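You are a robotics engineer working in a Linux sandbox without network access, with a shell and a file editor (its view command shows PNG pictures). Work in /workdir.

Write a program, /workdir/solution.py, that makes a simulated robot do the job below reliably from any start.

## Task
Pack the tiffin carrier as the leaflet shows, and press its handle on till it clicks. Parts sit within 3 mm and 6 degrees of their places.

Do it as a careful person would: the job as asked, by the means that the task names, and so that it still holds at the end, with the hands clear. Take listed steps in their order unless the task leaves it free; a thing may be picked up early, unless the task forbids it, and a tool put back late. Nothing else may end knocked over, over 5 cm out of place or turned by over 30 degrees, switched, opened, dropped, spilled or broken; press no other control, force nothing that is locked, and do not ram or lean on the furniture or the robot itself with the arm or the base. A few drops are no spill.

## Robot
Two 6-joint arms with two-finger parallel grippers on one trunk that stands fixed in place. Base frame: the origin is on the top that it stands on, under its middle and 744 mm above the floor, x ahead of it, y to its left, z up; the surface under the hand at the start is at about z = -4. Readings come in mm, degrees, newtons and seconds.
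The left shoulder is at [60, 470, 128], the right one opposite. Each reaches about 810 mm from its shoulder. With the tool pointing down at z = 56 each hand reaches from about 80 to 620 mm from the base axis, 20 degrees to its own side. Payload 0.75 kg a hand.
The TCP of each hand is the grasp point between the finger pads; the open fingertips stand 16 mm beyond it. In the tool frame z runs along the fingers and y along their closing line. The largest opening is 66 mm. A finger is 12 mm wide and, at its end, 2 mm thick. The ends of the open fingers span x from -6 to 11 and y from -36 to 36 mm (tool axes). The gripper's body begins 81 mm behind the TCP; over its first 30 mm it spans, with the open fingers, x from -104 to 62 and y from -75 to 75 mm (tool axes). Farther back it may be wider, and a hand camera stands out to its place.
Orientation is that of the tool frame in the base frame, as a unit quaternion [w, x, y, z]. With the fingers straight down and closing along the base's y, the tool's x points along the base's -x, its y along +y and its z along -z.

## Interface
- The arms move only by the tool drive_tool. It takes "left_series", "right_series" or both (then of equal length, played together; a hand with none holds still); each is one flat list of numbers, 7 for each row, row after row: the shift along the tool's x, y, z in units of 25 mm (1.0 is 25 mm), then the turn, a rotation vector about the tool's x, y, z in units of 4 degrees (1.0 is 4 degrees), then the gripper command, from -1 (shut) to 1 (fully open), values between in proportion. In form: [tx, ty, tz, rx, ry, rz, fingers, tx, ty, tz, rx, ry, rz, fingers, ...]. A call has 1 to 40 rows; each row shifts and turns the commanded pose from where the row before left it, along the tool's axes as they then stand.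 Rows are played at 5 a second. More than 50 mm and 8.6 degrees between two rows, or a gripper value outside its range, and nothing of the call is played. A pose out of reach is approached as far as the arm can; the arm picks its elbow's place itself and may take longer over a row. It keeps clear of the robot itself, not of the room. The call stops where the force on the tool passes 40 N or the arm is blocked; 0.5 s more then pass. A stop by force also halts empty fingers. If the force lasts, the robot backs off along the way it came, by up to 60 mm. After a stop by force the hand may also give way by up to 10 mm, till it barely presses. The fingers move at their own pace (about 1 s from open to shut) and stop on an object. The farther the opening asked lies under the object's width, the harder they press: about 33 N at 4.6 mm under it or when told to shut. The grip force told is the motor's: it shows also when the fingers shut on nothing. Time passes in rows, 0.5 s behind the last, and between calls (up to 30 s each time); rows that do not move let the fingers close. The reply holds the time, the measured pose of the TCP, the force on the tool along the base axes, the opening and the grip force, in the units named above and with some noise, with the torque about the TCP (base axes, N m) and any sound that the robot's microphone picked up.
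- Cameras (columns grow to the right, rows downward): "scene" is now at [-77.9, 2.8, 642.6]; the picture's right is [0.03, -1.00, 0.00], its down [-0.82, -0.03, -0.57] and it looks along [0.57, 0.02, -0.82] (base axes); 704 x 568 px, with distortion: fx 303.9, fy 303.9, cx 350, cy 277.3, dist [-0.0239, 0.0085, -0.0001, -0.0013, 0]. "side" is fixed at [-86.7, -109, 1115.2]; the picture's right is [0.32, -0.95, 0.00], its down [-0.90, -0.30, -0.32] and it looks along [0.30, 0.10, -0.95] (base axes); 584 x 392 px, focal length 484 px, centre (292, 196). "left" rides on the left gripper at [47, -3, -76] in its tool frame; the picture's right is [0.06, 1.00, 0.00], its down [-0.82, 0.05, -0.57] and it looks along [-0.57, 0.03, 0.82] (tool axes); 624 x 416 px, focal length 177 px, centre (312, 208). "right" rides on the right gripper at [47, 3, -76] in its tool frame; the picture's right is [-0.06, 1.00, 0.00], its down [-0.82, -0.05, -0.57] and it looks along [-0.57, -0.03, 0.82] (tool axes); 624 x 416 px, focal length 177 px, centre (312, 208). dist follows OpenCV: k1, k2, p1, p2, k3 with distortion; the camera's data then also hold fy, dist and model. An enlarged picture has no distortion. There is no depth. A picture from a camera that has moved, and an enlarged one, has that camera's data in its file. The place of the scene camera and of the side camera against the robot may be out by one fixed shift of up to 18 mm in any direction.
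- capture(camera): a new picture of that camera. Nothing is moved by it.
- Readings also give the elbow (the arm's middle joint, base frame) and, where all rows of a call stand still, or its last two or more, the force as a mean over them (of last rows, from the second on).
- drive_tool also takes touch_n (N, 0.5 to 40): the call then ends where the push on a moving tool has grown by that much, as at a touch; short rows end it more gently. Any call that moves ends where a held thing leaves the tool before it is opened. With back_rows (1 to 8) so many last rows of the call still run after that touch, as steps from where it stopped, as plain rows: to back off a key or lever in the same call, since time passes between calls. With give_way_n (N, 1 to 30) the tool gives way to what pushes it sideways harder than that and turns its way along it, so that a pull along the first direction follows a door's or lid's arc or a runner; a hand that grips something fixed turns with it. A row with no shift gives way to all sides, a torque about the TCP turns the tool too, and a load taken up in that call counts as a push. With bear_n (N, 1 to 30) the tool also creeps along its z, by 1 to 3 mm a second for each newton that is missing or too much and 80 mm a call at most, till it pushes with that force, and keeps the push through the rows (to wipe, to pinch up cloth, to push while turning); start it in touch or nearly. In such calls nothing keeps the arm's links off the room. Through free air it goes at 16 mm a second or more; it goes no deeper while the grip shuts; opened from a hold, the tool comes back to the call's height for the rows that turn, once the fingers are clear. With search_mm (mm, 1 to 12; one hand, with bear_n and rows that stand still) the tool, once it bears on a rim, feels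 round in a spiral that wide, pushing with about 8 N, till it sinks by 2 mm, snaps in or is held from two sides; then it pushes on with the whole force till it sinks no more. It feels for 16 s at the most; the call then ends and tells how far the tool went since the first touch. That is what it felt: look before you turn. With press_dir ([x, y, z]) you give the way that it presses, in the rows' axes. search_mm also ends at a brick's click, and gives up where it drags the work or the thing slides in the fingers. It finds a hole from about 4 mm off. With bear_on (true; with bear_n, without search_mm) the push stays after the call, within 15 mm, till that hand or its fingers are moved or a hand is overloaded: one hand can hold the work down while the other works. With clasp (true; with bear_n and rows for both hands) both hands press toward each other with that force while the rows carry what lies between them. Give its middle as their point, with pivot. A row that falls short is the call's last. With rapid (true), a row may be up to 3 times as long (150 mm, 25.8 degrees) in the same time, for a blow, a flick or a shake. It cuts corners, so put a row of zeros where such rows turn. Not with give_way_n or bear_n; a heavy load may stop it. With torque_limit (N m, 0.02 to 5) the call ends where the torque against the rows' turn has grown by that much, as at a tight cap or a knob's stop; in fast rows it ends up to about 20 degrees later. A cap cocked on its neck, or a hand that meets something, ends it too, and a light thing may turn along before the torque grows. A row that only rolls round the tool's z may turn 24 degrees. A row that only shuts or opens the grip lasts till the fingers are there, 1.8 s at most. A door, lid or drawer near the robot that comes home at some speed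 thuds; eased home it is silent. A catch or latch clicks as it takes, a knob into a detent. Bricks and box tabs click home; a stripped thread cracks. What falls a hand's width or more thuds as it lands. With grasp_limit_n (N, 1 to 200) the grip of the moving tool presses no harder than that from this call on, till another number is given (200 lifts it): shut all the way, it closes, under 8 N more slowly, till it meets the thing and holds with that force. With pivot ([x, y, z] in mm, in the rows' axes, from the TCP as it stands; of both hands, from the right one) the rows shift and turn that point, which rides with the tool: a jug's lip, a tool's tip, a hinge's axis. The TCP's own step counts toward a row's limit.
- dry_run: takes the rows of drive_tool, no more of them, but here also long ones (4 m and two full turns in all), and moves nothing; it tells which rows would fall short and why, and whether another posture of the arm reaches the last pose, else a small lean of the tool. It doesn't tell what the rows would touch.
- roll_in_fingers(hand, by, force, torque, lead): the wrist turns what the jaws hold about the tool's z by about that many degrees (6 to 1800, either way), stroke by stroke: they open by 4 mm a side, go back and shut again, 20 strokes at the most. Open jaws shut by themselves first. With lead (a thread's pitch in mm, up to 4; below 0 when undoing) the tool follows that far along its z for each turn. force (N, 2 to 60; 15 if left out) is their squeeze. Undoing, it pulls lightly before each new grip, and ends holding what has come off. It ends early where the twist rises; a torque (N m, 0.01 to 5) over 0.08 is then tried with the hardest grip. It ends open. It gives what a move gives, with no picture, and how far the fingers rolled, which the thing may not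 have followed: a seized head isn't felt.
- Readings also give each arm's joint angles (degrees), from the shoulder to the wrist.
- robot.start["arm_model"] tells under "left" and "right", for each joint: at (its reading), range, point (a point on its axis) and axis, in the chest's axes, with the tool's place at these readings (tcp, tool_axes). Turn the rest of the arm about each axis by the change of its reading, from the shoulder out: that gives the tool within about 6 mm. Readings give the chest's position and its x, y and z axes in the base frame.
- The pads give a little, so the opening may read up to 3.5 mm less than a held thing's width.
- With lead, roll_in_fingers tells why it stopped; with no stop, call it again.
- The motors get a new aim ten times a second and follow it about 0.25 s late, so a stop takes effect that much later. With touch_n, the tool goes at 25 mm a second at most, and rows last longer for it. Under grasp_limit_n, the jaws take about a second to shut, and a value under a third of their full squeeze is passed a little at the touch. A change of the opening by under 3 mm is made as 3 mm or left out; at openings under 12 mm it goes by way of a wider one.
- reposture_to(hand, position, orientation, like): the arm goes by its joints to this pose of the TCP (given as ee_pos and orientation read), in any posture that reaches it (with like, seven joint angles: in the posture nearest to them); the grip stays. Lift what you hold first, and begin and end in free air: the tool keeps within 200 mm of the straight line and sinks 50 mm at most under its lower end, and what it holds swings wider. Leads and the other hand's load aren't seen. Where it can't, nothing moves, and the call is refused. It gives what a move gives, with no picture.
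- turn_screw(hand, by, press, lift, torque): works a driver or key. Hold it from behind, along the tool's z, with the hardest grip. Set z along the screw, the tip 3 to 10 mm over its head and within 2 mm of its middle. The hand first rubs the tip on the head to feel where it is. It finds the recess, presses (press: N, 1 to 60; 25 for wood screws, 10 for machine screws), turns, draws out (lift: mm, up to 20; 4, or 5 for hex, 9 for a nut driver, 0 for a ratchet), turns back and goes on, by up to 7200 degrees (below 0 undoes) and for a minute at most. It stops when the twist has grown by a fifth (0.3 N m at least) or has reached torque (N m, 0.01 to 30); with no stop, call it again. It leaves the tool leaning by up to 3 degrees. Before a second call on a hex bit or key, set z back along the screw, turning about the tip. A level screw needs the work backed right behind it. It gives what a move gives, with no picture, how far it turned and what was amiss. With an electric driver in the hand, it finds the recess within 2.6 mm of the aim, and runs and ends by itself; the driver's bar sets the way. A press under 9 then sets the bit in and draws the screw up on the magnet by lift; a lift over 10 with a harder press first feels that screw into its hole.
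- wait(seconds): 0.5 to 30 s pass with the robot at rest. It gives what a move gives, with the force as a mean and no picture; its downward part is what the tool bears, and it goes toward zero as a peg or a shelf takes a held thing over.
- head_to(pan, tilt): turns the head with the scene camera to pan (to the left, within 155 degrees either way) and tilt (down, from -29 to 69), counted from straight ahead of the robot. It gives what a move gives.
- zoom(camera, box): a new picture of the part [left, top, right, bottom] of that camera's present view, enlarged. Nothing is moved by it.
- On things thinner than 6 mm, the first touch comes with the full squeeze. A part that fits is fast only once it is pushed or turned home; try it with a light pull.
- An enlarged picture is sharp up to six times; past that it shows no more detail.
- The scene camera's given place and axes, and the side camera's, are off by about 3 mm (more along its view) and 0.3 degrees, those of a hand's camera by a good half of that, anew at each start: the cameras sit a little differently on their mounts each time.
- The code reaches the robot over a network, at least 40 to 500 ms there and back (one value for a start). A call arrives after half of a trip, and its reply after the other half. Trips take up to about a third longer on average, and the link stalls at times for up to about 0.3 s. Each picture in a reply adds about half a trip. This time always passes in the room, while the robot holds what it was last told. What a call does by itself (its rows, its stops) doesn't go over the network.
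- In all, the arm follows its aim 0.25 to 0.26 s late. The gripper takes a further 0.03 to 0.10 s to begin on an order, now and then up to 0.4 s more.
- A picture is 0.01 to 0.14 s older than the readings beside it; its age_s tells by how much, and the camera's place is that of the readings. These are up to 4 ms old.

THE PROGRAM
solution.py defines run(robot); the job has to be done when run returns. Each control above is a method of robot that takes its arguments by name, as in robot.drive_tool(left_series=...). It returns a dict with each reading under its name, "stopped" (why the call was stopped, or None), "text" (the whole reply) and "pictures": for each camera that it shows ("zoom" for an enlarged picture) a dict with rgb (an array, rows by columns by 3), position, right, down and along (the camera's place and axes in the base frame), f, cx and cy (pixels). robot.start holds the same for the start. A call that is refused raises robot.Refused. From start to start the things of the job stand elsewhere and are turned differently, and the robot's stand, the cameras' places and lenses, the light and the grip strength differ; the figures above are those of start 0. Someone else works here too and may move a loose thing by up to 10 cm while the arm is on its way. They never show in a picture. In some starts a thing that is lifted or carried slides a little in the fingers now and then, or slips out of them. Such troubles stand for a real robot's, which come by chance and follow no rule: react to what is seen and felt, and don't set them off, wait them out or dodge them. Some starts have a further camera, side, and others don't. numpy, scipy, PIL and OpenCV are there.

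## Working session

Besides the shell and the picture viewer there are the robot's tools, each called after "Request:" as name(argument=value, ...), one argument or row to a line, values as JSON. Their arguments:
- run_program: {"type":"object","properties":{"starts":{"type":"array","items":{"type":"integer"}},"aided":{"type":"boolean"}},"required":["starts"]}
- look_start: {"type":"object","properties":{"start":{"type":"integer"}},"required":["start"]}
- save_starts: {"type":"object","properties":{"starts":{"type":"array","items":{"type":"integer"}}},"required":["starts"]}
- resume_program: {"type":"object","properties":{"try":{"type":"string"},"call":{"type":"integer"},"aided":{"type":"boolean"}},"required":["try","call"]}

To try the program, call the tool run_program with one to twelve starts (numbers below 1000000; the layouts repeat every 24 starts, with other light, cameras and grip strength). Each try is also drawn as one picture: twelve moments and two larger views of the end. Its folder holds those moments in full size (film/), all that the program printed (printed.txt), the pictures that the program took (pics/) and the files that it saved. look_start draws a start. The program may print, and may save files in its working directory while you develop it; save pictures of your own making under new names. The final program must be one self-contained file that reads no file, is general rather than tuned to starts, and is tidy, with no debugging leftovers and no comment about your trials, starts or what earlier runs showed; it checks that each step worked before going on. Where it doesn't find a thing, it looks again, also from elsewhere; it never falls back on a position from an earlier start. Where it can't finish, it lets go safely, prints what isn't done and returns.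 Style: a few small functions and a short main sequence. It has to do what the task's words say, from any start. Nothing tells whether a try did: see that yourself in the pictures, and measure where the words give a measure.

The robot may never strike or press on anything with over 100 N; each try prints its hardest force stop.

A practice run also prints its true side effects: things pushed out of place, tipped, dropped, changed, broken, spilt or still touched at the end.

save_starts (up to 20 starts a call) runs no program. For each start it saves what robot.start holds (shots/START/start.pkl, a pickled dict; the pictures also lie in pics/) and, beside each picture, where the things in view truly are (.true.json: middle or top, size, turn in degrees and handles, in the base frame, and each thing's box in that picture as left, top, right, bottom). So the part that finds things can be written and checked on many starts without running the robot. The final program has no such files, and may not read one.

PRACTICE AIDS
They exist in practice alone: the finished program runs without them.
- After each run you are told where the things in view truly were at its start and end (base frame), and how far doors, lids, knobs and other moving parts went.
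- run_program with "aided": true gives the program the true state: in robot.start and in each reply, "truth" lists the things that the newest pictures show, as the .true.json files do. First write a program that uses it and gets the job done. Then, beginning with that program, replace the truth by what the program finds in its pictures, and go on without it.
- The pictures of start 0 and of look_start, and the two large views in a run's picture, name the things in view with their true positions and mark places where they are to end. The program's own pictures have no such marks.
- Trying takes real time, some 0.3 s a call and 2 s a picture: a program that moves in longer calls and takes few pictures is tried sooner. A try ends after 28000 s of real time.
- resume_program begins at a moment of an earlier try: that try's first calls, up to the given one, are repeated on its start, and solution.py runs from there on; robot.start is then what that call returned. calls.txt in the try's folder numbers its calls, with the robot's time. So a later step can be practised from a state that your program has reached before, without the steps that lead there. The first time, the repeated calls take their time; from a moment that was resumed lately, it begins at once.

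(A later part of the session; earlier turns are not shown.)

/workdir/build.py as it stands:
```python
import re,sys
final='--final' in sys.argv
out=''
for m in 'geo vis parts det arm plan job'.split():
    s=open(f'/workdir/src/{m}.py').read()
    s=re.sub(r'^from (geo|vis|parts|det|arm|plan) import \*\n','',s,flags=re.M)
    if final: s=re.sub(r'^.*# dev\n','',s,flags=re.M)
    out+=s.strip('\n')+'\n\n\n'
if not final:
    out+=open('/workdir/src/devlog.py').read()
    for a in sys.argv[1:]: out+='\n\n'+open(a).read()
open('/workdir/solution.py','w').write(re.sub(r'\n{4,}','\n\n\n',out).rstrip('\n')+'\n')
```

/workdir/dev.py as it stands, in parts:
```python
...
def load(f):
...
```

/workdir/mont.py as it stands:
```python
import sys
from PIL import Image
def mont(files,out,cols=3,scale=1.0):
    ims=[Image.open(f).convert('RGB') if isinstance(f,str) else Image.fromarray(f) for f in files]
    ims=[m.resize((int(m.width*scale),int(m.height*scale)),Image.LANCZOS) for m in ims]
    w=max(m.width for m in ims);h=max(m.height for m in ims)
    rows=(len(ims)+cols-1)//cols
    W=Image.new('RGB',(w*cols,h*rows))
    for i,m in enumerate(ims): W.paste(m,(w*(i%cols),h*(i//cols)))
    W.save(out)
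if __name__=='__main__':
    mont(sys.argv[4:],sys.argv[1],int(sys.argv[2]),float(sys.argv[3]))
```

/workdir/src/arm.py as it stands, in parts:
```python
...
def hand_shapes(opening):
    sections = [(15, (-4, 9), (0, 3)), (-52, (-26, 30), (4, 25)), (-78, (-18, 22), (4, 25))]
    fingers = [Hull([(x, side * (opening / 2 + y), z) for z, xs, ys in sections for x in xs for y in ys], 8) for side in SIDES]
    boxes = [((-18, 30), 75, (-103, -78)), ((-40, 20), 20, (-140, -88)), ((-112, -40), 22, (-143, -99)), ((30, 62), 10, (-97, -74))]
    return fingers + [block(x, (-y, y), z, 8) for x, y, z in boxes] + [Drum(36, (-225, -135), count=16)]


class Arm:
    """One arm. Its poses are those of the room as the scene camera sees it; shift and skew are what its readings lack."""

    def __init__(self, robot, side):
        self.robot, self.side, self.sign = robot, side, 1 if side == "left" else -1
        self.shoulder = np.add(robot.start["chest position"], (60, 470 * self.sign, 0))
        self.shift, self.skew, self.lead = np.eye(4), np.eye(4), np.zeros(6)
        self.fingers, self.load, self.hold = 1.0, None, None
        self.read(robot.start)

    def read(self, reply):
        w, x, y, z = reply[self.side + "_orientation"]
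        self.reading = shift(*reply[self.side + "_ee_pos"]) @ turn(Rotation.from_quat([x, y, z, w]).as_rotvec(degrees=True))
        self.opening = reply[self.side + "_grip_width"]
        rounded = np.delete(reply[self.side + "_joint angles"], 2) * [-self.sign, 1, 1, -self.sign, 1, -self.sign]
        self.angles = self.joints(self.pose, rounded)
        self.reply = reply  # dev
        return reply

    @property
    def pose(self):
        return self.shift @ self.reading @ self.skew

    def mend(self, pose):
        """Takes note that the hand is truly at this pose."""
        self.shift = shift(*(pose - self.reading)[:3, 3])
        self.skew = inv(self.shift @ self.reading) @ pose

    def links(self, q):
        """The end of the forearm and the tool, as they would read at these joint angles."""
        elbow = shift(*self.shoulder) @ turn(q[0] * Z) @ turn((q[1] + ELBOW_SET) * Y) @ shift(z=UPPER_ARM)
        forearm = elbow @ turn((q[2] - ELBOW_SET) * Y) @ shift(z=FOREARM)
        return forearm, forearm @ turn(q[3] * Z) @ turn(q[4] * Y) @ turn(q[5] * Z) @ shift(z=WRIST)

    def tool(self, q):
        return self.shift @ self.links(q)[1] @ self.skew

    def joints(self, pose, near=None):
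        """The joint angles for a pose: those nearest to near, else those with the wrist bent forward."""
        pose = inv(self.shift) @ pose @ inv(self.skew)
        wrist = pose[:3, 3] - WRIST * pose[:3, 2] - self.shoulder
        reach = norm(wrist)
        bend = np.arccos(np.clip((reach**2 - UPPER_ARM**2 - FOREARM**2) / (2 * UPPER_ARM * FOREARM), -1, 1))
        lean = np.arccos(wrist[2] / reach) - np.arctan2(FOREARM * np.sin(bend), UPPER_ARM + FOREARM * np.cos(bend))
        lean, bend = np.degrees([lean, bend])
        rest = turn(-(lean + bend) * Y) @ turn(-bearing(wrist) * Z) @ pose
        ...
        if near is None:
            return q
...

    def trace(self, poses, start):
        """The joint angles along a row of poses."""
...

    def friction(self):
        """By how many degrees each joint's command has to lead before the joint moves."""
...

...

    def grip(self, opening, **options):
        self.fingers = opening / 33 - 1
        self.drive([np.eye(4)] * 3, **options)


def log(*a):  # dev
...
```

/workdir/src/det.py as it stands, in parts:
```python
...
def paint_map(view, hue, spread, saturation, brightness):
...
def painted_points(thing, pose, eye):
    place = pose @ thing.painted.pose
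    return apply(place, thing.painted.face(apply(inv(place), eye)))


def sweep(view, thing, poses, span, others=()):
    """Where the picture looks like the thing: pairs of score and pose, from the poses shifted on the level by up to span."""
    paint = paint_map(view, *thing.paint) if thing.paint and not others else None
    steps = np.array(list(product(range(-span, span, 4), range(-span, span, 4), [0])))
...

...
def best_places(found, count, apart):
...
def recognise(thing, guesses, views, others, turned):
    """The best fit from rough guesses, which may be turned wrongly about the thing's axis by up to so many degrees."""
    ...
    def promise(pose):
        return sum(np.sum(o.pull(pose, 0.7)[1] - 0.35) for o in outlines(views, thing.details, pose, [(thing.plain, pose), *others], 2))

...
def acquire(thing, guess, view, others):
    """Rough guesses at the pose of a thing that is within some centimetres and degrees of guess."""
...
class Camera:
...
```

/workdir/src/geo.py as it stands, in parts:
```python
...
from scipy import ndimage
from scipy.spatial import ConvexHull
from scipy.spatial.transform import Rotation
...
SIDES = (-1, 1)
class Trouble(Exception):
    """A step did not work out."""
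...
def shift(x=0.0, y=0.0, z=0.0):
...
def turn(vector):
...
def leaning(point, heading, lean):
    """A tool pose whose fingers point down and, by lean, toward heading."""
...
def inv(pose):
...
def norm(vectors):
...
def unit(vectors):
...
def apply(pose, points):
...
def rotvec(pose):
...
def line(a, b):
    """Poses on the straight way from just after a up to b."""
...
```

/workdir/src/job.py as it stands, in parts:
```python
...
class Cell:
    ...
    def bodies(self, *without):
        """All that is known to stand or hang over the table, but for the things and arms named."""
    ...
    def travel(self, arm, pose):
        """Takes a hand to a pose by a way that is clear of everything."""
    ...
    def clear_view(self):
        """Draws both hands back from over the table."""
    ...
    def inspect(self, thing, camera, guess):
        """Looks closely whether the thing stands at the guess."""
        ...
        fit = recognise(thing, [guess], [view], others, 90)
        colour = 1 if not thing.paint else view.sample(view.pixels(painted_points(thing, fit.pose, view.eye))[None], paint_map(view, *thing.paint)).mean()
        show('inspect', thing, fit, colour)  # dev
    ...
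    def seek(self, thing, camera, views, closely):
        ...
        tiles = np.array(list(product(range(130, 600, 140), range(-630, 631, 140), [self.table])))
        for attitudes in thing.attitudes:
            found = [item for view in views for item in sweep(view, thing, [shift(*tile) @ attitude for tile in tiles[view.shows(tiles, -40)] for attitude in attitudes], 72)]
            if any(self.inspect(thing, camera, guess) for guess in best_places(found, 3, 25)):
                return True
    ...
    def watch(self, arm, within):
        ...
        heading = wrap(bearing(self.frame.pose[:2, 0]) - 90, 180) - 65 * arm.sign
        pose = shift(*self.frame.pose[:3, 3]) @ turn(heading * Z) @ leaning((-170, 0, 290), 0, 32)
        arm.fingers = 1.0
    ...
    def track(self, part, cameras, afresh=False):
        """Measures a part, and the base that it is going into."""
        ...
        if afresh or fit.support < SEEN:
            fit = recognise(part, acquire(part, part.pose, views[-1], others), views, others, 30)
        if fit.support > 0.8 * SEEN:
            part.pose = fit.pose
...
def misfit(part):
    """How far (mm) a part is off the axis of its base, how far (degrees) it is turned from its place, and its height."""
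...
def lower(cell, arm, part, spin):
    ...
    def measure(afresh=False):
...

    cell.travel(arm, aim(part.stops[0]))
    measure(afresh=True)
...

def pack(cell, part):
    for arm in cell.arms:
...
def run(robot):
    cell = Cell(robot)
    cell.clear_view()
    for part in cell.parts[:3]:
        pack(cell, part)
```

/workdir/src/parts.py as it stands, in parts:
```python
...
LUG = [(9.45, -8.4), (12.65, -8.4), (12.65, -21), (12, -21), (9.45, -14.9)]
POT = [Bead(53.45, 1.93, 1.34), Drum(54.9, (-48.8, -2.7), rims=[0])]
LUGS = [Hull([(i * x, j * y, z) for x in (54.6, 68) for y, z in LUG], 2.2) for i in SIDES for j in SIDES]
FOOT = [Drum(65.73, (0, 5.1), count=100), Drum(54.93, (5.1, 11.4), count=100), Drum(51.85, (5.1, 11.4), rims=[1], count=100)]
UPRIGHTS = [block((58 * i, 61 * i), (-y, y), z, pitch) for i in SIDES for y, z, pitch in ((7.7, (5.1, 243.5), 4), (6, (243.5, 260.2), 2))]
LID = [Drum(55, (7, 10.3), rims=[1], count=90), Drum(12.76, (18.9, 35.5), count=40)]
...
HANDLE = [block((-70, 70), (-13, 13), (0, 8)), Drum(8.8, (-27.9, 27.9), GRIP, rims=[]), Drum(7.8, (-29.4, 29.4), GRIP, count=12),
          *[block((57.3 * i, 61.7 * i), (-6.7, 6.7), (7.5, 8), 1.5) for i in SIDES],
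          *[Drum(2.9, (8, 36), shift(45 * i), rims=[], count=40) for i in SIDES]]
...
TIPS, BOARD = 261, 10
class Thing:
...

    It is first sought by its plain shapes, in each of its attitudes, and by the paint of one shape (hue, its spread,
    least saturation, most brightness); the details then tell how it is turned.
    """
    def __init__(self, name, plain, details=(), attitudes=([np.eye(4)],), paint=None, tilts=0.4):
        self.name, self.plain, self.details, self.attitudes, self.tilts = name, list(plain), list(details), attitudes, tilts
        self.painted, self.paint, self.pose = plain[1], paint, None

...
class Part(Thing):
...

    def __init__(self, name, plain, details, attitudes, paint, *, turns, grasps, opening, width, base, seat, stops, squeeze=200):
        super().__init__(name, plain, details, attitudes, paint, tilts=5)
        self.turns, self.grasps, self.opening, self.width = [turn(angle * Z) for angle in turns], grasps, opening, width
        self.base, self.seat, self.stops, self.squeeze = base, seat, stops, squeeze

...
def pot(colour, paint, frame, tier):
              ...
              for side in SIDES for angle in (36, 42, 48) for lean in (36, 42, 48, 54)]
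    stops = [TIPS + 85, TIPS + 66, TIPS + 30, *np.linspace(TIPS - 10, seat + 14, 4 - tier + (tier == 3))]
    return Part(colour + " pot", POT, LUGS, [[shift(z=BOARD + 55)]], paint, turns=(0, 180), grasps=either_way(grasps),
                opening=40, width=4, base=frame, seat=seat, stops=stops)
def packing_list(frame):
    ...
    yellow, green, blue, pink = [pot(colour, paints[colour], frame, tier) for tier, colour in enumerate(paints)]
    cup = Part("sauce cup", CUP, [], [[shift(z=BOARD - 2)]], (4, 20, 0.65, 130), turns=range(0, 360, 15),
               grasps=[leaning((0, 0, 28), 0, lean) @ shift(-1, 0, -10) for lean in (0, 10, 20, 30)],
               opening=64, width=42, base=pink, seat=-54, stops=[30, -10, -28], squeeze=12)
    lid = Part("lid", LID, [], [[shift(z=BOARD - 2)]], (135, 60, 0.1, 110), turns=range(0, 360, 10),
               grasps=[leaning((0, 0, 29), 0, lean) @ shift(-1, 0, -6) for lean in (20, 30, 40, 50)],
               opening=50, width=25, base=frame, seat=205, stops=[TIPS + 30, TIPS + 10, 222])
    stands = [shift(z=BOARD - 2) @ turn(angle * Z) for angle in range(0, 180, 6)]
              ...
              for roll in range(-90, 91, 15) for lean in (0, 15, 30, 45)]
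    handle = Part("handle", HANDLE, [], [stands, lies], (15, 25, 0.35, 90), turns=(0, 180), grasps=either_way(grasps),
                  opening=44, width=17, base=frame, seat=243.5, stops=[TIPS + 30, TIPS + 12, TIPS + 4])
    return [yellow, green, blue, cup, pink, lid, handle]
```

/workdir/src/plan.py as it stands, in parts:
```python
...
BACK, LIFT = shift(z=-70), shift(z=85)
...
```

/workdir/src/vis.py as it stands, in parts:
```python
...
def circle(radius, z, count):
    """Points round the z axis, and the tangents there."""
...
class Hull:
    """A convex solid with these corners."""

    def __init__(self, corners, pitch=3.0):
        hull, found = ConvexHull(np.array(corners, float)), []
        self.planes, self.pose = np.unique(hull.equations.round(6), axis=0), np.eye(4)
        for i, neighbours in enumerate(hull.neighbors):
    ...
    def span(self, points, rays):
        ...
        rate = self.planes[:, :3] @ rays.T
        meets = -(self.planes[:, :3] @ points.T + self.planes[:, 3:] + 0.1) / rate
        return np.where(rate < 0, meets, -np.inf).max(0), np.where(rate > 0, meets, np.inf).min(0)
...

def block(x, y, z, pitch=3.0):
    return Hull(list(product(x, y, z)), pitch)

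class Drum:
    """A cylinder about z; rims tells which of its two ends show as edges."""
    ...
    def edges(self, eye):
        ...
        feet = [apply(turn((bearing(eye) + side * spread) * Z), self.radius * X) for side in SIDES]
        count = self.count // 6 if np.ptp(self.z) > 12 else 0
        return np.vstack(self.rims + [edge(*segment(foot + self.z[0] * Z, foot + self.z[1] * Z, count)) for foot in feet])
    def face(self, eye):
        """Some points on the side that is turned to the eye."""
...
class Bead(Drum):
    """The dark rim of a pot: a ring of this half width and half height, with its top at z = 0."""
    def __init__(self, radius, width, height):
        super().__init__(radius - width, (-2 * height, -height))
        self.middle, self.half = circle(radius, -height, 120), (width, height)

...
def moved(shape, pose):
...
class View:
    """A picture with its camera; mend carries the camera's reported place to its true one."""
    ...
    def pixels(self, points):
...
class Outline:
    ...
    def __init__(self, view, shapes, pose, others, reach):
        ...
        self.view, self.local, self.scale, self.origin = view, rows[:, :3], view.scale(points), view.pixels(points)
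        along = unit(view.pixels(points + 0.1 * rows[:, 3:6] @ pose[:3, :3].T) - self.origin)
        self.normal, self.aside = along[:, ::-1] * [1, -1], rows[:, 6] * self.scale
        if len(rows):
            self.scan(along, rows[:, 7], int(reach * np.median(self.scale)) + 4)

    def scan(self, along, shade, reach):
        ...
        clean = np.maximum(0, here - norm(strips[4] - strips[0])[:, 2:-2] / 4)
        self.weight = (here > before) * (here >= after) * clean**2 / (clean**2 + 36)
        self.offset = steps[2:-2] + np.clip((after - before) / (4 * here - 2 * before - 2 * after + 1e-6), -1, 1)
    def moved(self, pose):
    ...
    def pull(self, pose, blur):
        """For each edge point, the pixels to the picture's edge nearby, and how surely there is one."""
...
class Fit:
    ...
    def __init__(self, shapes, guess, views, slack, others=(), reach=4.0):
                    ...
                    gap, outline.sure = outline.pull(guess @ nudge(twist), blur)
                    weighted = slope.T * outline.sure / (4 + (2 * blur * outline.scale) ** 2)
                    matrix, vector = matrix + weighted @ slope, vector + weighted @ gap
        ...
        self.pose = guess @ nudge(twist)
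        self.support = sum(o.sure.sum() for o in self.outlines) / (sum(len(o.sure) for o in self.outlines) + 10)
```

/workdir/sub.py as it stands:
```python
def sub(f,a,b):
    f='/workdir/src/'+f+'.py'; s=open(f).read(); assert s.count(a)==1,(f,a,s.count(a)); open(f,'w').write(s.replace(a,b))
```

View /workdir/pics/m.png

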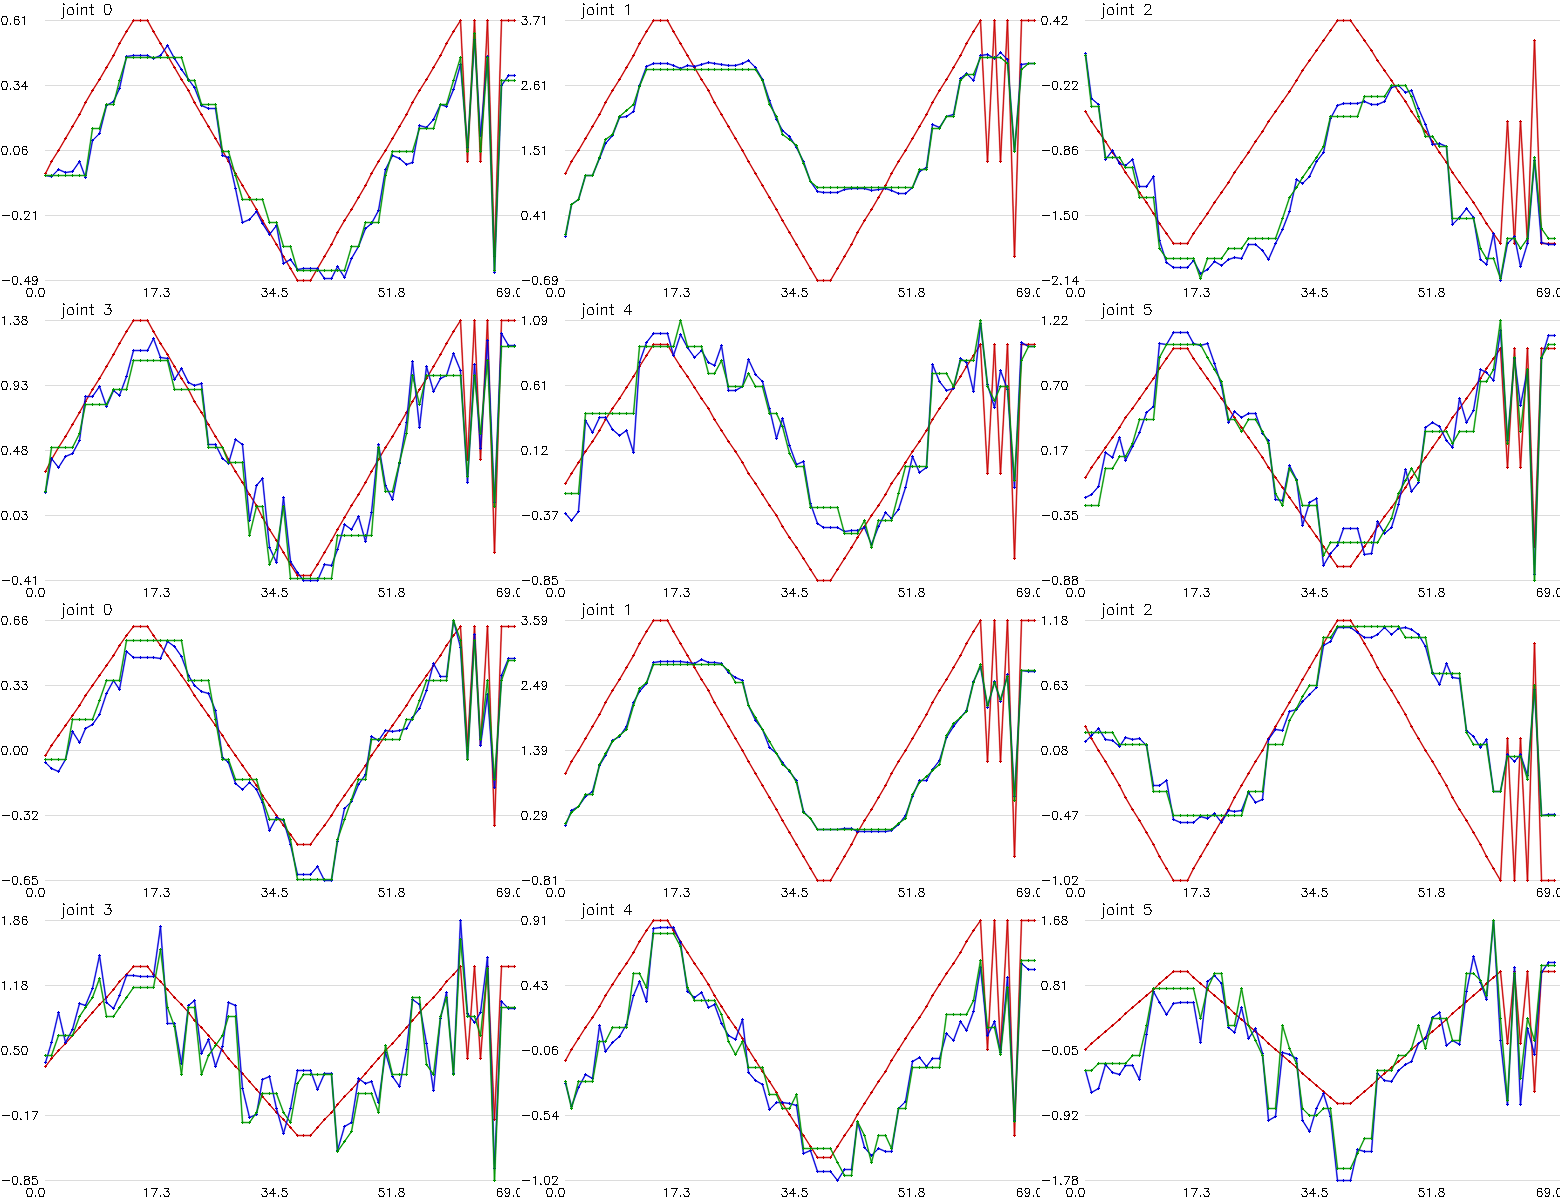

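```bash
cd /workdir && ls runs/010_start1/pics/*.png | wc -l;  ls runs/010_start1/pics/ | grep png | tr '\n' ' '; python3 - <<'EOF'
from dev import *
b=load('runs/006_start1/pics/026_zoom')['rgb'][::-1,::-1]
c=load('runs/006_start1/pics/007_zoom')['rgb'][::-1,::-1]
d=load('runs/006_start1/pics/004_zoom')['rgb'][::-1,::-1]
R=lambda m,k:cv2.resize(m,None,fx=k,fy=k,interpolation=cv2.INTER_CUBIC)
mont([R(b[200:305,130:235],5),R(c[70:245,290:465],3),R(d[40:215,190:365],3)],'pics/m2.png',3,0.8)
EOF
```

```text
65
000_left.png 000_right.png 000_scene.png 000_side.png 007_scene.png 008_zoom.png 009_zoom.png 010_zoom.png 011_zoom.png 012_zoom.png 014_zoom.png 015_zoom.png 016_zoom.png 017_zoom.png 018_zoom.png 019_zoom.png 020_zoom.png 021_zoom.png 025_zoom.png 028_zoom.png 030_zoom.png 040_zoom.png 041_zoom.png 046_zoom.png 047_zoom.png 051_zoom.png 052_zoom.png 057_zoom.png 058_zoom.png 063_zoom.png 064_zoom.png 068_zoom.png 069_zoom.png 074_zoom.png 075_zoom.png 080_zoom.png 081_zoom.png 086_zoom.png 087_zoom.png 090_zoom.png 091_zoom.png 095_zoom.png 096_zoom.png 098_zoom.png 099_zoom.png 103_zoom.png 104_zoom.png 109_zoom.png 110_zoom.png 111_zoom.png 112_zoom.png 113_zoom.png 114_zoom.png 115_zoom.png 118_zoom.png 121_zoom.png 124_zoom.png 131_zoom.png 132_zoom.png 134_zoom.png 135_zoom.png 140_zoom.png 141_zoom.png 146_zoom.png 147_zoom.png 
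```

View /workdir/pics/m2.png

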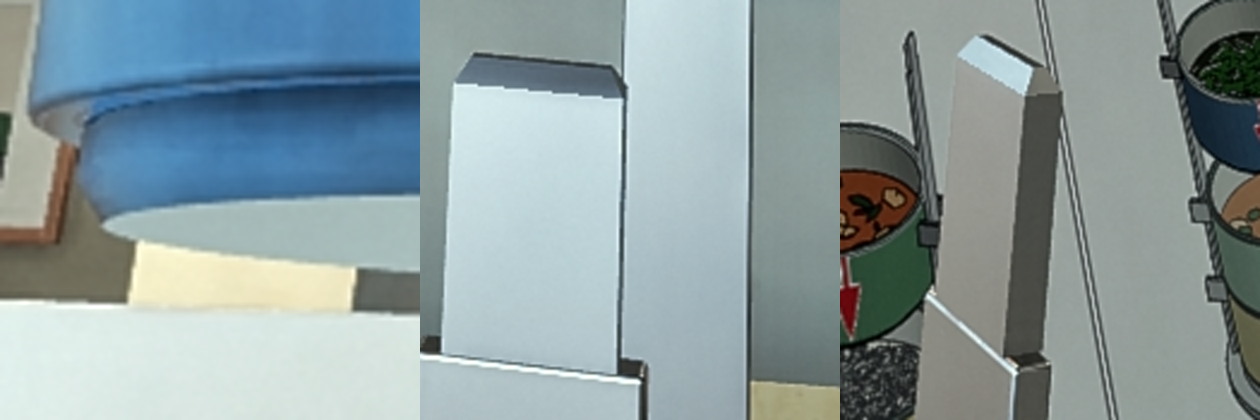

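```bash
cd /workdir && python3 - <<'EOF'
from dev import *
from arm import *
D=pickle.load(open('runs/011_start1/d.pkl','rb'))
a=Arm.__new__(Arm); a.shoulder=np.zeros(3)
for q0,o in D:
    T=a.links(q0)[1]; J=np.array([np.r_[(a.links(q0+d)[1]-T)[:3,3]/1000,np.radians(rotvec(a.links(q0+d)[1]@inv(T)))]/np.radians(.01) for d in .01*np.eye(6)])
    tau=o[:,19:25]@J.T; lead=o[:,1:7]-o[:,7:13]
    print('K Nm/deg',np.array([np.polyfit(lead[:,j],tau[:,j],1)[0] for j in range(6)]),np.array([1/np.polyfit(tau[:,j],lead[:,j],1)[0] for j in range(6)]),'tau range',tau.min(0),tau.max(0))
EOF
```

```text
K Nm/deg [ 2.78  0.11 -4.53 -0.71  4.28 -0.11] [10.8   4.55 -6.98 -2.25  7.56 -0.75] tau range [-1.23 -1.78 -3.73 -0.45 -2.87 -0.14] [0.99 1.68 4.21 0.39 2.78 0.1 ]
K Nm/deg [ 0.77 -0.45 -4.99 -0.21  3.56 -0.04] [30.58 -1.53 -6.55 -1.5   9.1  -0.3 ] tau range [-1.23 -2.52 -3.24 -0.43 -1.66 -0.12] [1.01 1.6  3.84 0.28 1.77 0.07]
```

```bash
cd /workdir && python3 - <<'EOF'
from dev import *
from arm import *
D=pickle.load(open('runs/011_start1/d.pkl','rb'))
a=Arm.__new__(Arm); a.shoulder=np.zeros(3)
for q0,o in D:
    T=a.links(q0)[1]; J=np.array([np.r_[(a.links(q0+d)[1]-T)[:3,3]/1000,np.radians(rotvec(a.links(q0+d)[1]@inv(T)))]/np.radians(.01) for d in .01*np.eye(6)])
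    lead=o[:,1:7]-o[:,7:13]; lead-=lead.mean(0); W=o[:,19:25]-o[:,19:25].mean(0)
    A=inv(J); print(A[:,:3].T)
    print('dW/dlead',np.linalg.lstsq(lead[:,:3],W,rcond=None)[0])
    for i in (13,17,19,21,23,25,27,29,33,37): print(lead[i,:5],o[i,19:25],(J[:,:3]@o[i,19:22])[:3])
EOF
```

```text
[[ 0.2   2.28  0.   -0.31  0.03 -0.32]
 [ 3.88 -0.34  0.46  0.03  0.59  0.2 ]
 [-5.68  0.5  -4.03  0.09 -1.34 -0.29]]
dW/dlead [[-12.58   0.56  -7.88  -0.19  -0.3   -0.09]
 [-10.77   0.78  -2.68   0.02  -0.04  -0.01]
 [ -2.83   0.03   0.5    0.09   0.03   0.01]]
[ 0.05  0.9  -0.19  0.13  0.08] [-8.4   1.3  -2.1  -0.09  0.06  0.01] [ 0.75 -0.27  1.75]
[-0.05  0.58  0.08  0.01 -0.07] [-0.6  -0.7   1.7  -0.04  0.25  0.11] [-0.4  -1.07 -0.69]
[-0.14  0.15  0.16  0.01 -0.06] [ 3.5  -1.2   2.6   0.08  0.12  0.06] [-0.69 -0.87 -1.49]
[-0.15 -0.31  0.33 -0.14 -0.19] [ 9.7  -0.5   5.4   0.14  0.3   0.09] [-0.29 -1.41 -3.32]
[-0.14 -0.68  0.52 -0.29 -0.47] [ 0.7   0.5  -1.9   0.1  -0.3  -0.09] [0.29 1.21 0.77]
[-0.23 -1.07  0.59 -0.03 -0.29] [11.8  -2.1   4.3   0.04  0.15  0.1 ] [-1.21 -0.39 -3.06]
[-0.12 -1.55  0.94 -0.06 -0.69] [ 4.9   0.1  -1.3   0.08 -0.26 -0.09] [0.06 1.6  0.09]
[ 0.05 -1.63  0.84 -0.35 -0.68] [13.2   0.1   3.3  -0.06  0.06  0.02] [ 0.06  0.39 -2.74]
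[-0.09 -1.46  0.71  0.04 -0.52] [15.4  -2.    5.7   0.06  0.3   0.1 ] [-1.15 -0.57 -4.02]
[-0.15 -1.33  0.42 -0.11 -0.26] [12.8  -1.    2.1   0.04 -0.06  0.  ] [-0.58  1.03 -2.18]
[[ 0.34  2.93 -0.   -0.39  0.04 -0.41]
 [ 3.13 -0.36 -0.99  0.08  0.27  0.17]
 [-3.7   0.42 -2.32  0.03 -0.83 -0.2 ]]
dW/dlead [[ 0.05 -0.2  -1.2  -0.22 -0.25 -0.13]
 [-6.67  0.61  1.47 -0.03 -0.09 -0.05]
 [ 6.26 -0.98  5.02 -0.01 -0.05 -0.03]]
[ 0.08  0.52 -0.18  0.07 -0.2 ] [-9.5   2.3  -3.1  -0.2  -0.19 -0.09] [1.1  0.72 3.48]
[-0.02  0.1  -0.01 -0.6  -0.26] [-0.3   0.6   1.1   0.    0.22  0.16] [ 0.29 -0.55 -0.39]
[-0.18 -0.26  0.16  0.25 -0.01] [-0.7   1.   -2.1  -0.01 -0.18 -0.09] [0.48 0.94 1.07]
[-0.13 -0.67  0.34 -0.1  -0.09] [ 5.9  -0.6  -0.2  -0.08  0.03  0.03] [-0.28  0.56 -1.23]
[-0.15 -1.06  0.54  0.24 -0.14] [10.5  -2.6   0.9   0.12  0.18  0.12] [-1.24  0.42 -2.77]
[-0.16 -1.22  0.67  0.22 -0.18] [11.   -1.    0.3  -0.08 -0.03 -0.01] [-0.47  0.73 -2.58]
[ 0.   -1.16  0.34 -0.61 -0.09] [11.8  -1.4   1.5   0.04  0.21  0.17] [-0.66  0.22 -3.28]
[ 0.04 -1.14  0.46  0.12 -0.16] [10.5  -2.7  -0.6   0.09  0.05  0.06] [-1.29  1.13 -2.13]
[ 0.05 -1.23  0.55 -0.32 -0.35] [10.9   0.2  -0.6  -0.08  0.   -0.01] [ 0.11  1.14 -2.15]
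[ 0.07 -1.05  0.39 -0.7  -0.16] [11.5  -1.1   2.1   0.    0.22  0.17] [-0.52 -0.09 -3.46]
```

```bash
cd /workdir && python3 - <<'EOF'
from sub import sub
sub('geo','from scipy.spatial import ConvexHull','from scipy.optimize import least_squares\nfrom scipy.spatial import ConvexHull')
# occluder growth
sub('vis','''    """A convex solid with these corners."""

    def __init__(self, corners, pitch=3.0):
        hull, found = ConvexHull(np.array(corners, float)), []
        self.planes, self.pose = np.unique(hull.equations.round(6), axis=0), np.eye(4)''','''    """A convex solid with these corners, and edge points pitch apart. It hides all within halo of it."""

    def __init__(self, corners, pitch=3.0, halo=-0.1):
        hull, found = ConvexHull(np.array(corners, float)), []
        self.planes, self.pose, self.halo = np.unique(hull.equations.round(6), axis=0), np.eye(4), halo''')
sub('vis','self.planes[:, 3:] + 0.1) / rate','self.planes[:, 3:] - self.halo) / rate')
sub('vis','''def block(x, y, z, pitch=3.0):
    return Hull(list(product(x, y, z)), pitch)''','''def block(x, y, z, *more):
    return Hull(list(product(x, y, z)), *more)''')
sub('vis','count = self.count // 6 if np.ptp(self.z) > 12 else 0','count = int(np.ptp(self.z) / 2.5) if np.ptp(self.z) > 12 else 0')
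sub('vis','circle(radius, -height, 120)','circle(radius, -height, 90)')
sub('vis','''        along = unit(view.pixels(points + 0.1 * rows[:, 3:6] @ pose[:3, :3].T) - self.origin)
        self.normal, self.aside = along[:, ::-1] * [1, -1], rows[:, 6] * self.scale
        if len(rows):
            self.scan(along, ''','''        along = (view.pixels(points + 0.1 * rows[:, 3:6] @ pose[:3, :3].T) - self.origin) / 0.1
        self.normal, self.aside = unit(along)[:, ::-1] * [1, -1], rows[:, 6] * self.scale
        self.length = np.minimum(1, norm(along) / self.scale)
        if len(rows):
            self.scan(unit(along), ''')
sub('vis','''        self.weight = (here > before) * (here >= after) * clean**2 / (clean**2 + 36)''','''        faint = 2 + 0.015 * norm(profile[:, 2:-2])
        self.weight = (here > before) * (here >= after) * clean**2 / (clean**2 + faint**2)''')
sub('vis','weighted = slope.T * outline.sure / (4','weighted = slope.T * outline.sure * outline.length / (3')
sub('vis','sum(o.sure.sum() for o in self.outlines) / (sum(len(o.sure) for o in self.outlines) + 10)','sum(o.sure @ o.length for o in self.outlines) / (sum(o.length.sum() for o in self.outlines) + 10)')
sub('parts','POT = [Bead(53.45, 1.93, 1.34), Drum(54.9, (-48.8, -2.7), rims=[0])]','POT = [Bead(53.45, 1.93, 1.34), Drum(54.9, (-48.8, -2.7), rims=[0], count=90), Drum(49.5, (-57, -48.8), rims=[0])]')
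sub('parts','''UPRIGHTS = [block((58 * i, 61 * i), (-y, y), z, pitch) for i in SIDES for y, z, pitch in ((7.7, (5.1, 243.5), 4), (6, (243.5, 260.2), 2))]''','''TIP = Hull([(i * x, j * y, z) for i in SIDES for j in SIDES for x, y, z in ((1.5, 6, 243.5), (1.5, 6, 259), (0.3, 4.8, 261))], 1.5)
UPRIGHTS = [moved(shape, shift(59.5 * i)) for i in SIDES for shape in (block((-1.5, 1.5), (-7.7, 7.7), (5.1, 243.5), 4), TIP)]''')
sub('parts','''    It is first sought by its plain shapes, in each of its attitudes, and by the paint of one shape (hue, its spread,
    least saturation, most brightness); the details then tell how it is turned.''','''    It is first sought by its plain shapes, in each of its attitudes, and by its paint (the drum that has it, hue, spread
    of hue, least saturation, most brightness); the details then tell how it is turned.''')
sub('parts','self.painted, self.paint, self.pose = plain[1], paint, None','self.paint, self.pose = paint, None')
sub('parts','[[shift(z=BOARD + 55)]], paint,','[[shift(z=BOARD + 55)]], (POT[1], *paint),')
sub('parts','(4, 20, 0.65, 130)','(Drum(21, (0, 24)), 4, 25, 0.6, 140)')
sub('parts','(135, 60, 0.1, 110)','(Drum(5, (24, 35)), 135, 70, 0.1, 120)')
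sub('parts','(15, 25, 0.35, 90)','(HANDLE[1], 15, 30, 0.3, 100)')
sub('parts','stops = [TIPS + 85, TIPS + 66, TIPS + 30, *np.linspace(TIPS - 10, seat + 14, 4 - tier + (tier == 3))]','stops = [TIPS + 80, TIPS + 30, *np.linspace(TIPS - 10, seat + 14, max(2, 4 - tier))]')
sub('det','place = pose @ thing.painted.pose\n    return apply(place, thing.painted.face(apply(inv(place), eye)))','place = pose @ thing.paint[0].pose\n    return apply(place, thing.paint[0].face(apply(inv(place), eye)))')
sub('det','paint_map(view, *thing.paint) if','paint_map(view, *thing.paint[1:]) if')
sub('det','np.sum(o.pull(pose, 0.7)[1] - 0.35) for','(o.pull(pose, 0.7)[1] - 0.35) @ o.length for')

s=open('src/arm.py').read()
a=s.index('class Arm:'); b=s.index('    def links(')
s=s[:a]+'''class Arm:
    """One arm. Its poses are those of the room as the scene camera sees it.

    What its readings lack of that is learnt from pictures: offsets of its joints, and a shift and a skew for the rest.
    """

    def __init__(self, robot, side):
        self.robot, self.side, self.sign = robot, side, 1 if side == "left" else -1
        self.shoulder = np.add(robot.start["chest position"], (60, 470 * self.sign, 0))
        self.offsets, self.shift, self.skew, self.sightings = np.zeros(6), np.eye(4), np.eye(4), []
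        self.lead, self.fingers, self.load, self.hold = np.zeros(6), 1.0, None, None
        self.read(robot.start)

    def read(self, reply):
        w, x, y, z = reply[self.side + "_orientation"]
        self.reading = shift(*reply[self.side + "_ee_pos"]) @ turn(Rotation.from_quat([x, y, z, w]).as_rotvec(degrees=True))
        self.opening = reply[self.side + "_grip_width"]
        rounded = np.delete(reply[self.side + "_joint angles"], 2) * [-self.sign, 1, 1, -self.sign, 1, -self.sign]
        self.angles = self.joints(self.shift @ self.reading @ self.skew, rounded) + self.offsets
        self.reply = {k: v for k, v in reply.items() if k != 'pictures'}  # dev
        return reply

    @property
    def pose(self):
        return self.tool(self.angles)

    def mend(self, pose):
        """Takes note that the hand is truly at this pose."""
        def misses(x):
            found = [x / [12, 12, 12, 0.7, 0.7, 1, 2, 2, 2]]
            for angles, seen in self.sightings:
                tool = shift(*x[:3]) @ self.links(angles + x[3:])[1]
                found += [(seen - tool)[:3, 3] / 3, rotvec(inv(tool) @ seen) / 0.7]
            return np.concatenate(found)

        self.sightings.append((self.angles - self.offsets, pose))
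        self.offsets = least_squares(misses, np.zeros(9), loss="soft_l1", f_scale=2).x[3:]
        self.angles = self.sightings[-1][0] + self.offsets
        tool = self.links(self.angles)[1]
        self.shift = shift(*(pose - tool)[:3, 3])
        self.skew = inv(self.shift @ tool) @ pose
        log('  mend', self.side, self.offsets, self.shift[:3, 3], rotvec(self.skew))  # dev

'''+s[b:]
a=s.index('    def friction('); b=s.index('    def grip(')
s=s[:a]+'''    def friction(self, q):
        """By how many degrees each joint's command has to lead before the joint moves."""
        reach = norm((self.links(q)[1][:3, 3] - self.shoulder)[:2])
        return np.array([0.1, reach / 640, 0.4, 0.15, 0.2, 0.08])

    def drive(self, steps, **options):
        rows = [np.r_[step[:3, 3] / 25, rotvec(step) / 4, self.fingers] for step in steps]
        reply = self.read(self.robot.drive_tool(**{self.side + "_series": np.ravel(rows).tolist()}, **options))
        [log('  TEXT', l) for l in reply['text'].split('\\n') if not l.startswith(('left', 'right', 'time', 'chest', 'head'))]  # dev
        self.clicked |= "click" in reply["text"]
        if reply["stopped"]:
            self.lead = np.zeros(6)
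            raise Trouble(f"the {self.side} arm was stopped: {reply['stopped']}")

    def follow(self, path, speed):
        """Moves along a path of joint angles at up to speed (mm a row), easing in and out."""
        tools = [self.tool(q) for q in path]
        pace = [max(norm((b - a)[:3, 3]) / speed, norm(rotvec(inv(a) @ b)) / 6.5) for a, b in zip(tools, tools[1:])]
        clock = np.r_[0, np.cumsum(np.maximum(pace, abs(np.diff(path, axis=0)).max(1) / 9) + 1e-6)]
        part = np.linspace(0, 1, int(1.5 * clock[-1]) + 3)
        aims = np.array([np.interp(clock[-1] * part**2 * (3 - 2 * part), clock, joint) for joint in (path - self.offsets).T]).T
        commands = [self.links(aims[0] + self.lead)[1]]
        for before, aim in zip(aims, aims[1:]):
            friction = self.friction(aim)
            self.lead = np.clip(self.lead + friction * np.clip(8 * (aim - before), -1, 1), -friction, friction)
            commands.append(self.links(aim + self.lead)[1])
        steps = [inv(a) @ b for a, b in zip(commands, commands[1:])]
        for first in range(0, len(steps), 40):
            self.drive(steps[first:first + 40])

    def move(self, pose, speed=15, within=2.0, tries=3):
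        """Moves straight to a pose, and makes up for what the soft joints fall short of it; the height counts less."""
        for attempt in range(tries):
            miss = (self.pose - pose)[:3, 3]
            level = abs(miss[2]) < 1 + within
            if attempt and level and max(norm(miss[:2]), norm(rotvec(inv(pose) @ self.pose))) < within:
                break
            self.follow(self.trace(line(self.pose, shift(z=miss[2] * level) @ pose), self.angles), speed)
            log('   move', self.side, (self.pose - pose)[:3, 3], rotvec(self.pose @ inv(pose)), self.angles - self.joints(pose, self.angles), self.reply[self.side + '_ft_force'])  # dev

'''+s[b:]
s=s.replace('for y in ys], 8) for side','for y in ys], 8, 2) for side').replace('block(x, (-y, y), z, 8) for','block(x, (-y, y), z, 8, 6) for').replace('Drum(36, (-225, -135)','Drum(40, (-225, -135)')
s=s.replace('self.lead, self.fingers, self.load, self.hold = np.zeros(6), 1.0, None, None','self.lead, self.fingers, self.load, self.hold, self.clicked = np.zeros(6), 1.0, None, None, False')
open('src/arm.py','w').write(s)

sub('job','paint_map(view, *thing.paint))','paint_map(view, *thing.paint[1:]))')
sub('job','''            if any(self.inspect(thing, camera, guess) for guess in best_places(found, 3, 25)):''','''            found = [(score, pose) for score, pose in found if all(norm((pose - place)[:2, 3]) > 45 for _, place in taken)]
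            if any(self.inspect(thing, camera, guess) for guess in best_places(found, 3, 25)):''')
sub('job','''        for attitudes in thing.attitudes:''','''        taken = self.bodies(thing, self.leaflet, *self.arms)
        for attitudes in thing.attitudes:''')
sub('job','leaning((-170, 0, 290), 0, 32)','leaning((-175, 0, 385), 0, 37)')
sub('job','''            fit = recognise(part, acquire(part, part.pose, views[-1], others), views, others, 30)
''','''            other = recognise(part, acquire(part, part.pose, views[-1], others), views, others, 30)
            log('  wide', fit.support, other.support, (other.pose - fit.pose)[:3, 3])  # dev
            fit = other if other.support > fit.support + 0.02 else fit
''')
s=open('src/job.py').read()
a=s.index('    cell.travel(arm, aim(part.stops[0]))'); b=s.index('def pack(')
s=s[:a]+'''    cell.travel(arm, aim(part.stops[0] + 10))
    measure(afresh=True)
    for height in part.stops:
        for _ in range(4):
            arm.move(aim(height), 10, within=0.6 * part.play)
            if max(measure()[:2]) < part.play:
                break
    arm.move(aim(part.seat - 3), 5, tries=1)
    measure()
    if part.name == 'handle':
        for _ in range(10):
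            arm.move(aim(part.seat - 6), 5, tries=1)
            measure()
            if arm.clicked: break
    arm.grip(part.width + 10)
    arm.load = arm.hold = None
    arm.move(arm.pose @ BACK, 10, tries=1)
    cell.track(part, cameras)
    misfit(part)


'''+s[b:]
s=s.replace('''    cell = Cell(robot)
    cell.clear_view()
    for part in cell.parts[:3]:
        pack(cell, part)''','''    robot = Counting(robot)  # dev
    cell = Cell(robot)
    cell.clear_view()
    for part in cell.parts:
        checkpoint(cell)  # dev
        pack(cell, part)''')
open('src/job.py','w').write(s)
sub('parts','stops, squeeze=200):','stops, play=1.5, squeeze=200):')
sub('parts','self.base, self.seat, self.stops, self.squeeze = base, seat, stops, squeeze','self.base, self.seat, self.stops, self.play, self.squeeze = base, seat, stops, play, squeeze')
sub('parts','stops=[30, -10, -28], squeeze=12','stops=[30, -27], play=1, squeeze=12')
sub('parts','stops=[TIPS + 30, TIPS + 10, 222]','stops=[TIPS + 22, 222]')
sub('parts','stops=[TIPS + 30, TIPS + 12, TIPS + 4]','stops=[TIPS + 22, TIPS + 5], play=0.8')
EOF
cat >> src/devlog.py <<'EOF'


class Counting:
    def __init__(self, robot): self.r, self.n = robot, 0
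    def __getstate__(self): return {'n': self.n}
    def __setstate__(self, s): self.__dict__.update(s)
    def __getattr__(self, k):
        if k.startswith('__') or k == 'r': raise AttributeError(k)
        v = getattr(self.r, k)
        if k in ('start', 'Refused'): return v
        def call(**a):
            self.n += 1
            return v(**a)
        return call


def checkpoint(cell):
    import pickle
    things = [cell.frame, cell.leaflet, *cell.parts]
    state = dict(arms=[{k: getattr(a, k) for k in 'offsets shift skew sightings lead fingers'.split()} for a in cell.arms],
                 poses=[t.pose for t in things], loose=[t.name for t in cell.loose],
                 cams=[{k: v for k, v in c.whole.__dict__.items() if k != 'rgb'} for c in [cell.scene] + [a.camera for a in cell.arms]])
    pickle.dump(state, open(f'state{cell.robot.n}.pkl', 'wb')); log('CHECKPOINT', cell.robot.n)


def restore(robot, path):
    import pickle
    S = pickle.load(open(path, 'rb')); robot = Counting(robot); note = Camera.note; Camera.note = lambda s, r: None
    cell = Cell(robot); Camera.note = note
    for a, s in zip(cell.arms, S['arms']): a.__dict__.update(s); a.read(robot.start)
    for t, p in zip([cell.frame, cell.leaflet, *cell.parts], S['poses']): t.pose = p
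    for c, s in zip([cell.scene] + [a.camera for a in cell.arms], S['cams']): c.whole = View.__new__(View); c.whole.__dict__.update(s)
    for p in cell.parts:
        if p.name not in S['loose']: cell.loose.remove(p); p.base.plain += [moved(x, shift(z=p.seat)) for x in p.plain]
    return cell
EOF
python3 build.py && python3 -c "import solution"
```

```text
(no output)
```

Request:
run_program(
  starts=[1],
  aided=true,
)

```text
start 1: the program crashed; ended at 114 s after 70 calls; force stops 0; side effects: none; picture: runs/012_start1/film.png
truly, at the start (base frame, mm): tiffin frame middle [380.0, 15.0, 124.0], turned -91.0 degrees; yellow tiffin pot middle [272.0, -433.0, 32.0], turned 4.0 degrees; green tiffin pot middle [414.0, 226.0, 32.0], turned -95.0 degrees; blue tiffin pot middle [357.0, -154.0, 32.0], turned -74.0 degrees; pink tiffin pot middle [226.0, 434.0, 32.0], turned 65.0 degrees; chilli sauce cup middle [431.0, 391.0, 20.0], turned -52.0 degrees; tiffin lid middle [165.0, -149.0, 18.0], turned -111.0 degrees; carrying handle middle [258.0, 221.0, 32.0], turned -5.0 degrees; tiffin parts board middle [363.0, -261.0, -2.0], turned -72.0 degrees; tiffin parts board middle [336.0, 299.0, -2.0], turned -95.0 degrees; tiffin leaflet middle [604.0, 38.0, 126.0], turned -86.0 degrees
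truly, at the end (base frame, mm): tiffin frame middle [380.0, 15.0, 124.0], turned -92.0 degrees; yellow tiffin pot middle [381.0, 15.0, 27.0], turned 89.0 degrees; green tiffin pot middle [379.0, 312.0, 32.0], turned -96.0 degrees; blue tiffin pot middle [357.0, -154.0, 32.0], turned -74.0 degrees; pink tiffin pot middle [226.0, 434.0, 32.0], turned 65.0 degrees; chilli sauce cup middle [431.0, 391.0, 20.0], turned -52.0 degrees; tiffin lid middle [165.0, -149.0, 18.0], turned -111.0 degrees; carrying handle middle [258.0, 221.0, 32.0], turned -5.0 degrees; tiffin parts board middle [336.0, 299.0, -2.0], turned -95.0 degrees; tiffin leaflet middle [604.0, 38.0, 126.0], turned -86.0 degrees; tiffin parts board middle [363.0, -261.0, -2.0], turned -72.0 degrees
Traceback (most recent call last):
  File "solution.py", line 972, in run
    pack(cell, part)
    ~~~~^^^^^^^^^^^^
  File "solution.py", line 960, in pack
    pick(cell, arm, part, grasp, 40)
    ~~~~^^^^^^^^^^^^^^^^^^^^^^^^^^^^
  File "solution.py", line 905, in pick
    cell.sight(arm, part, within)
    ~~~~~~~~~~^^^^^^^^^^^^^^^^^^^
  File "solution.py", line 854, in sight
    raise Trouble(f"the {thing.name} is not where it was")
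<run_path>.Trouble: the green pot is not where it was
```

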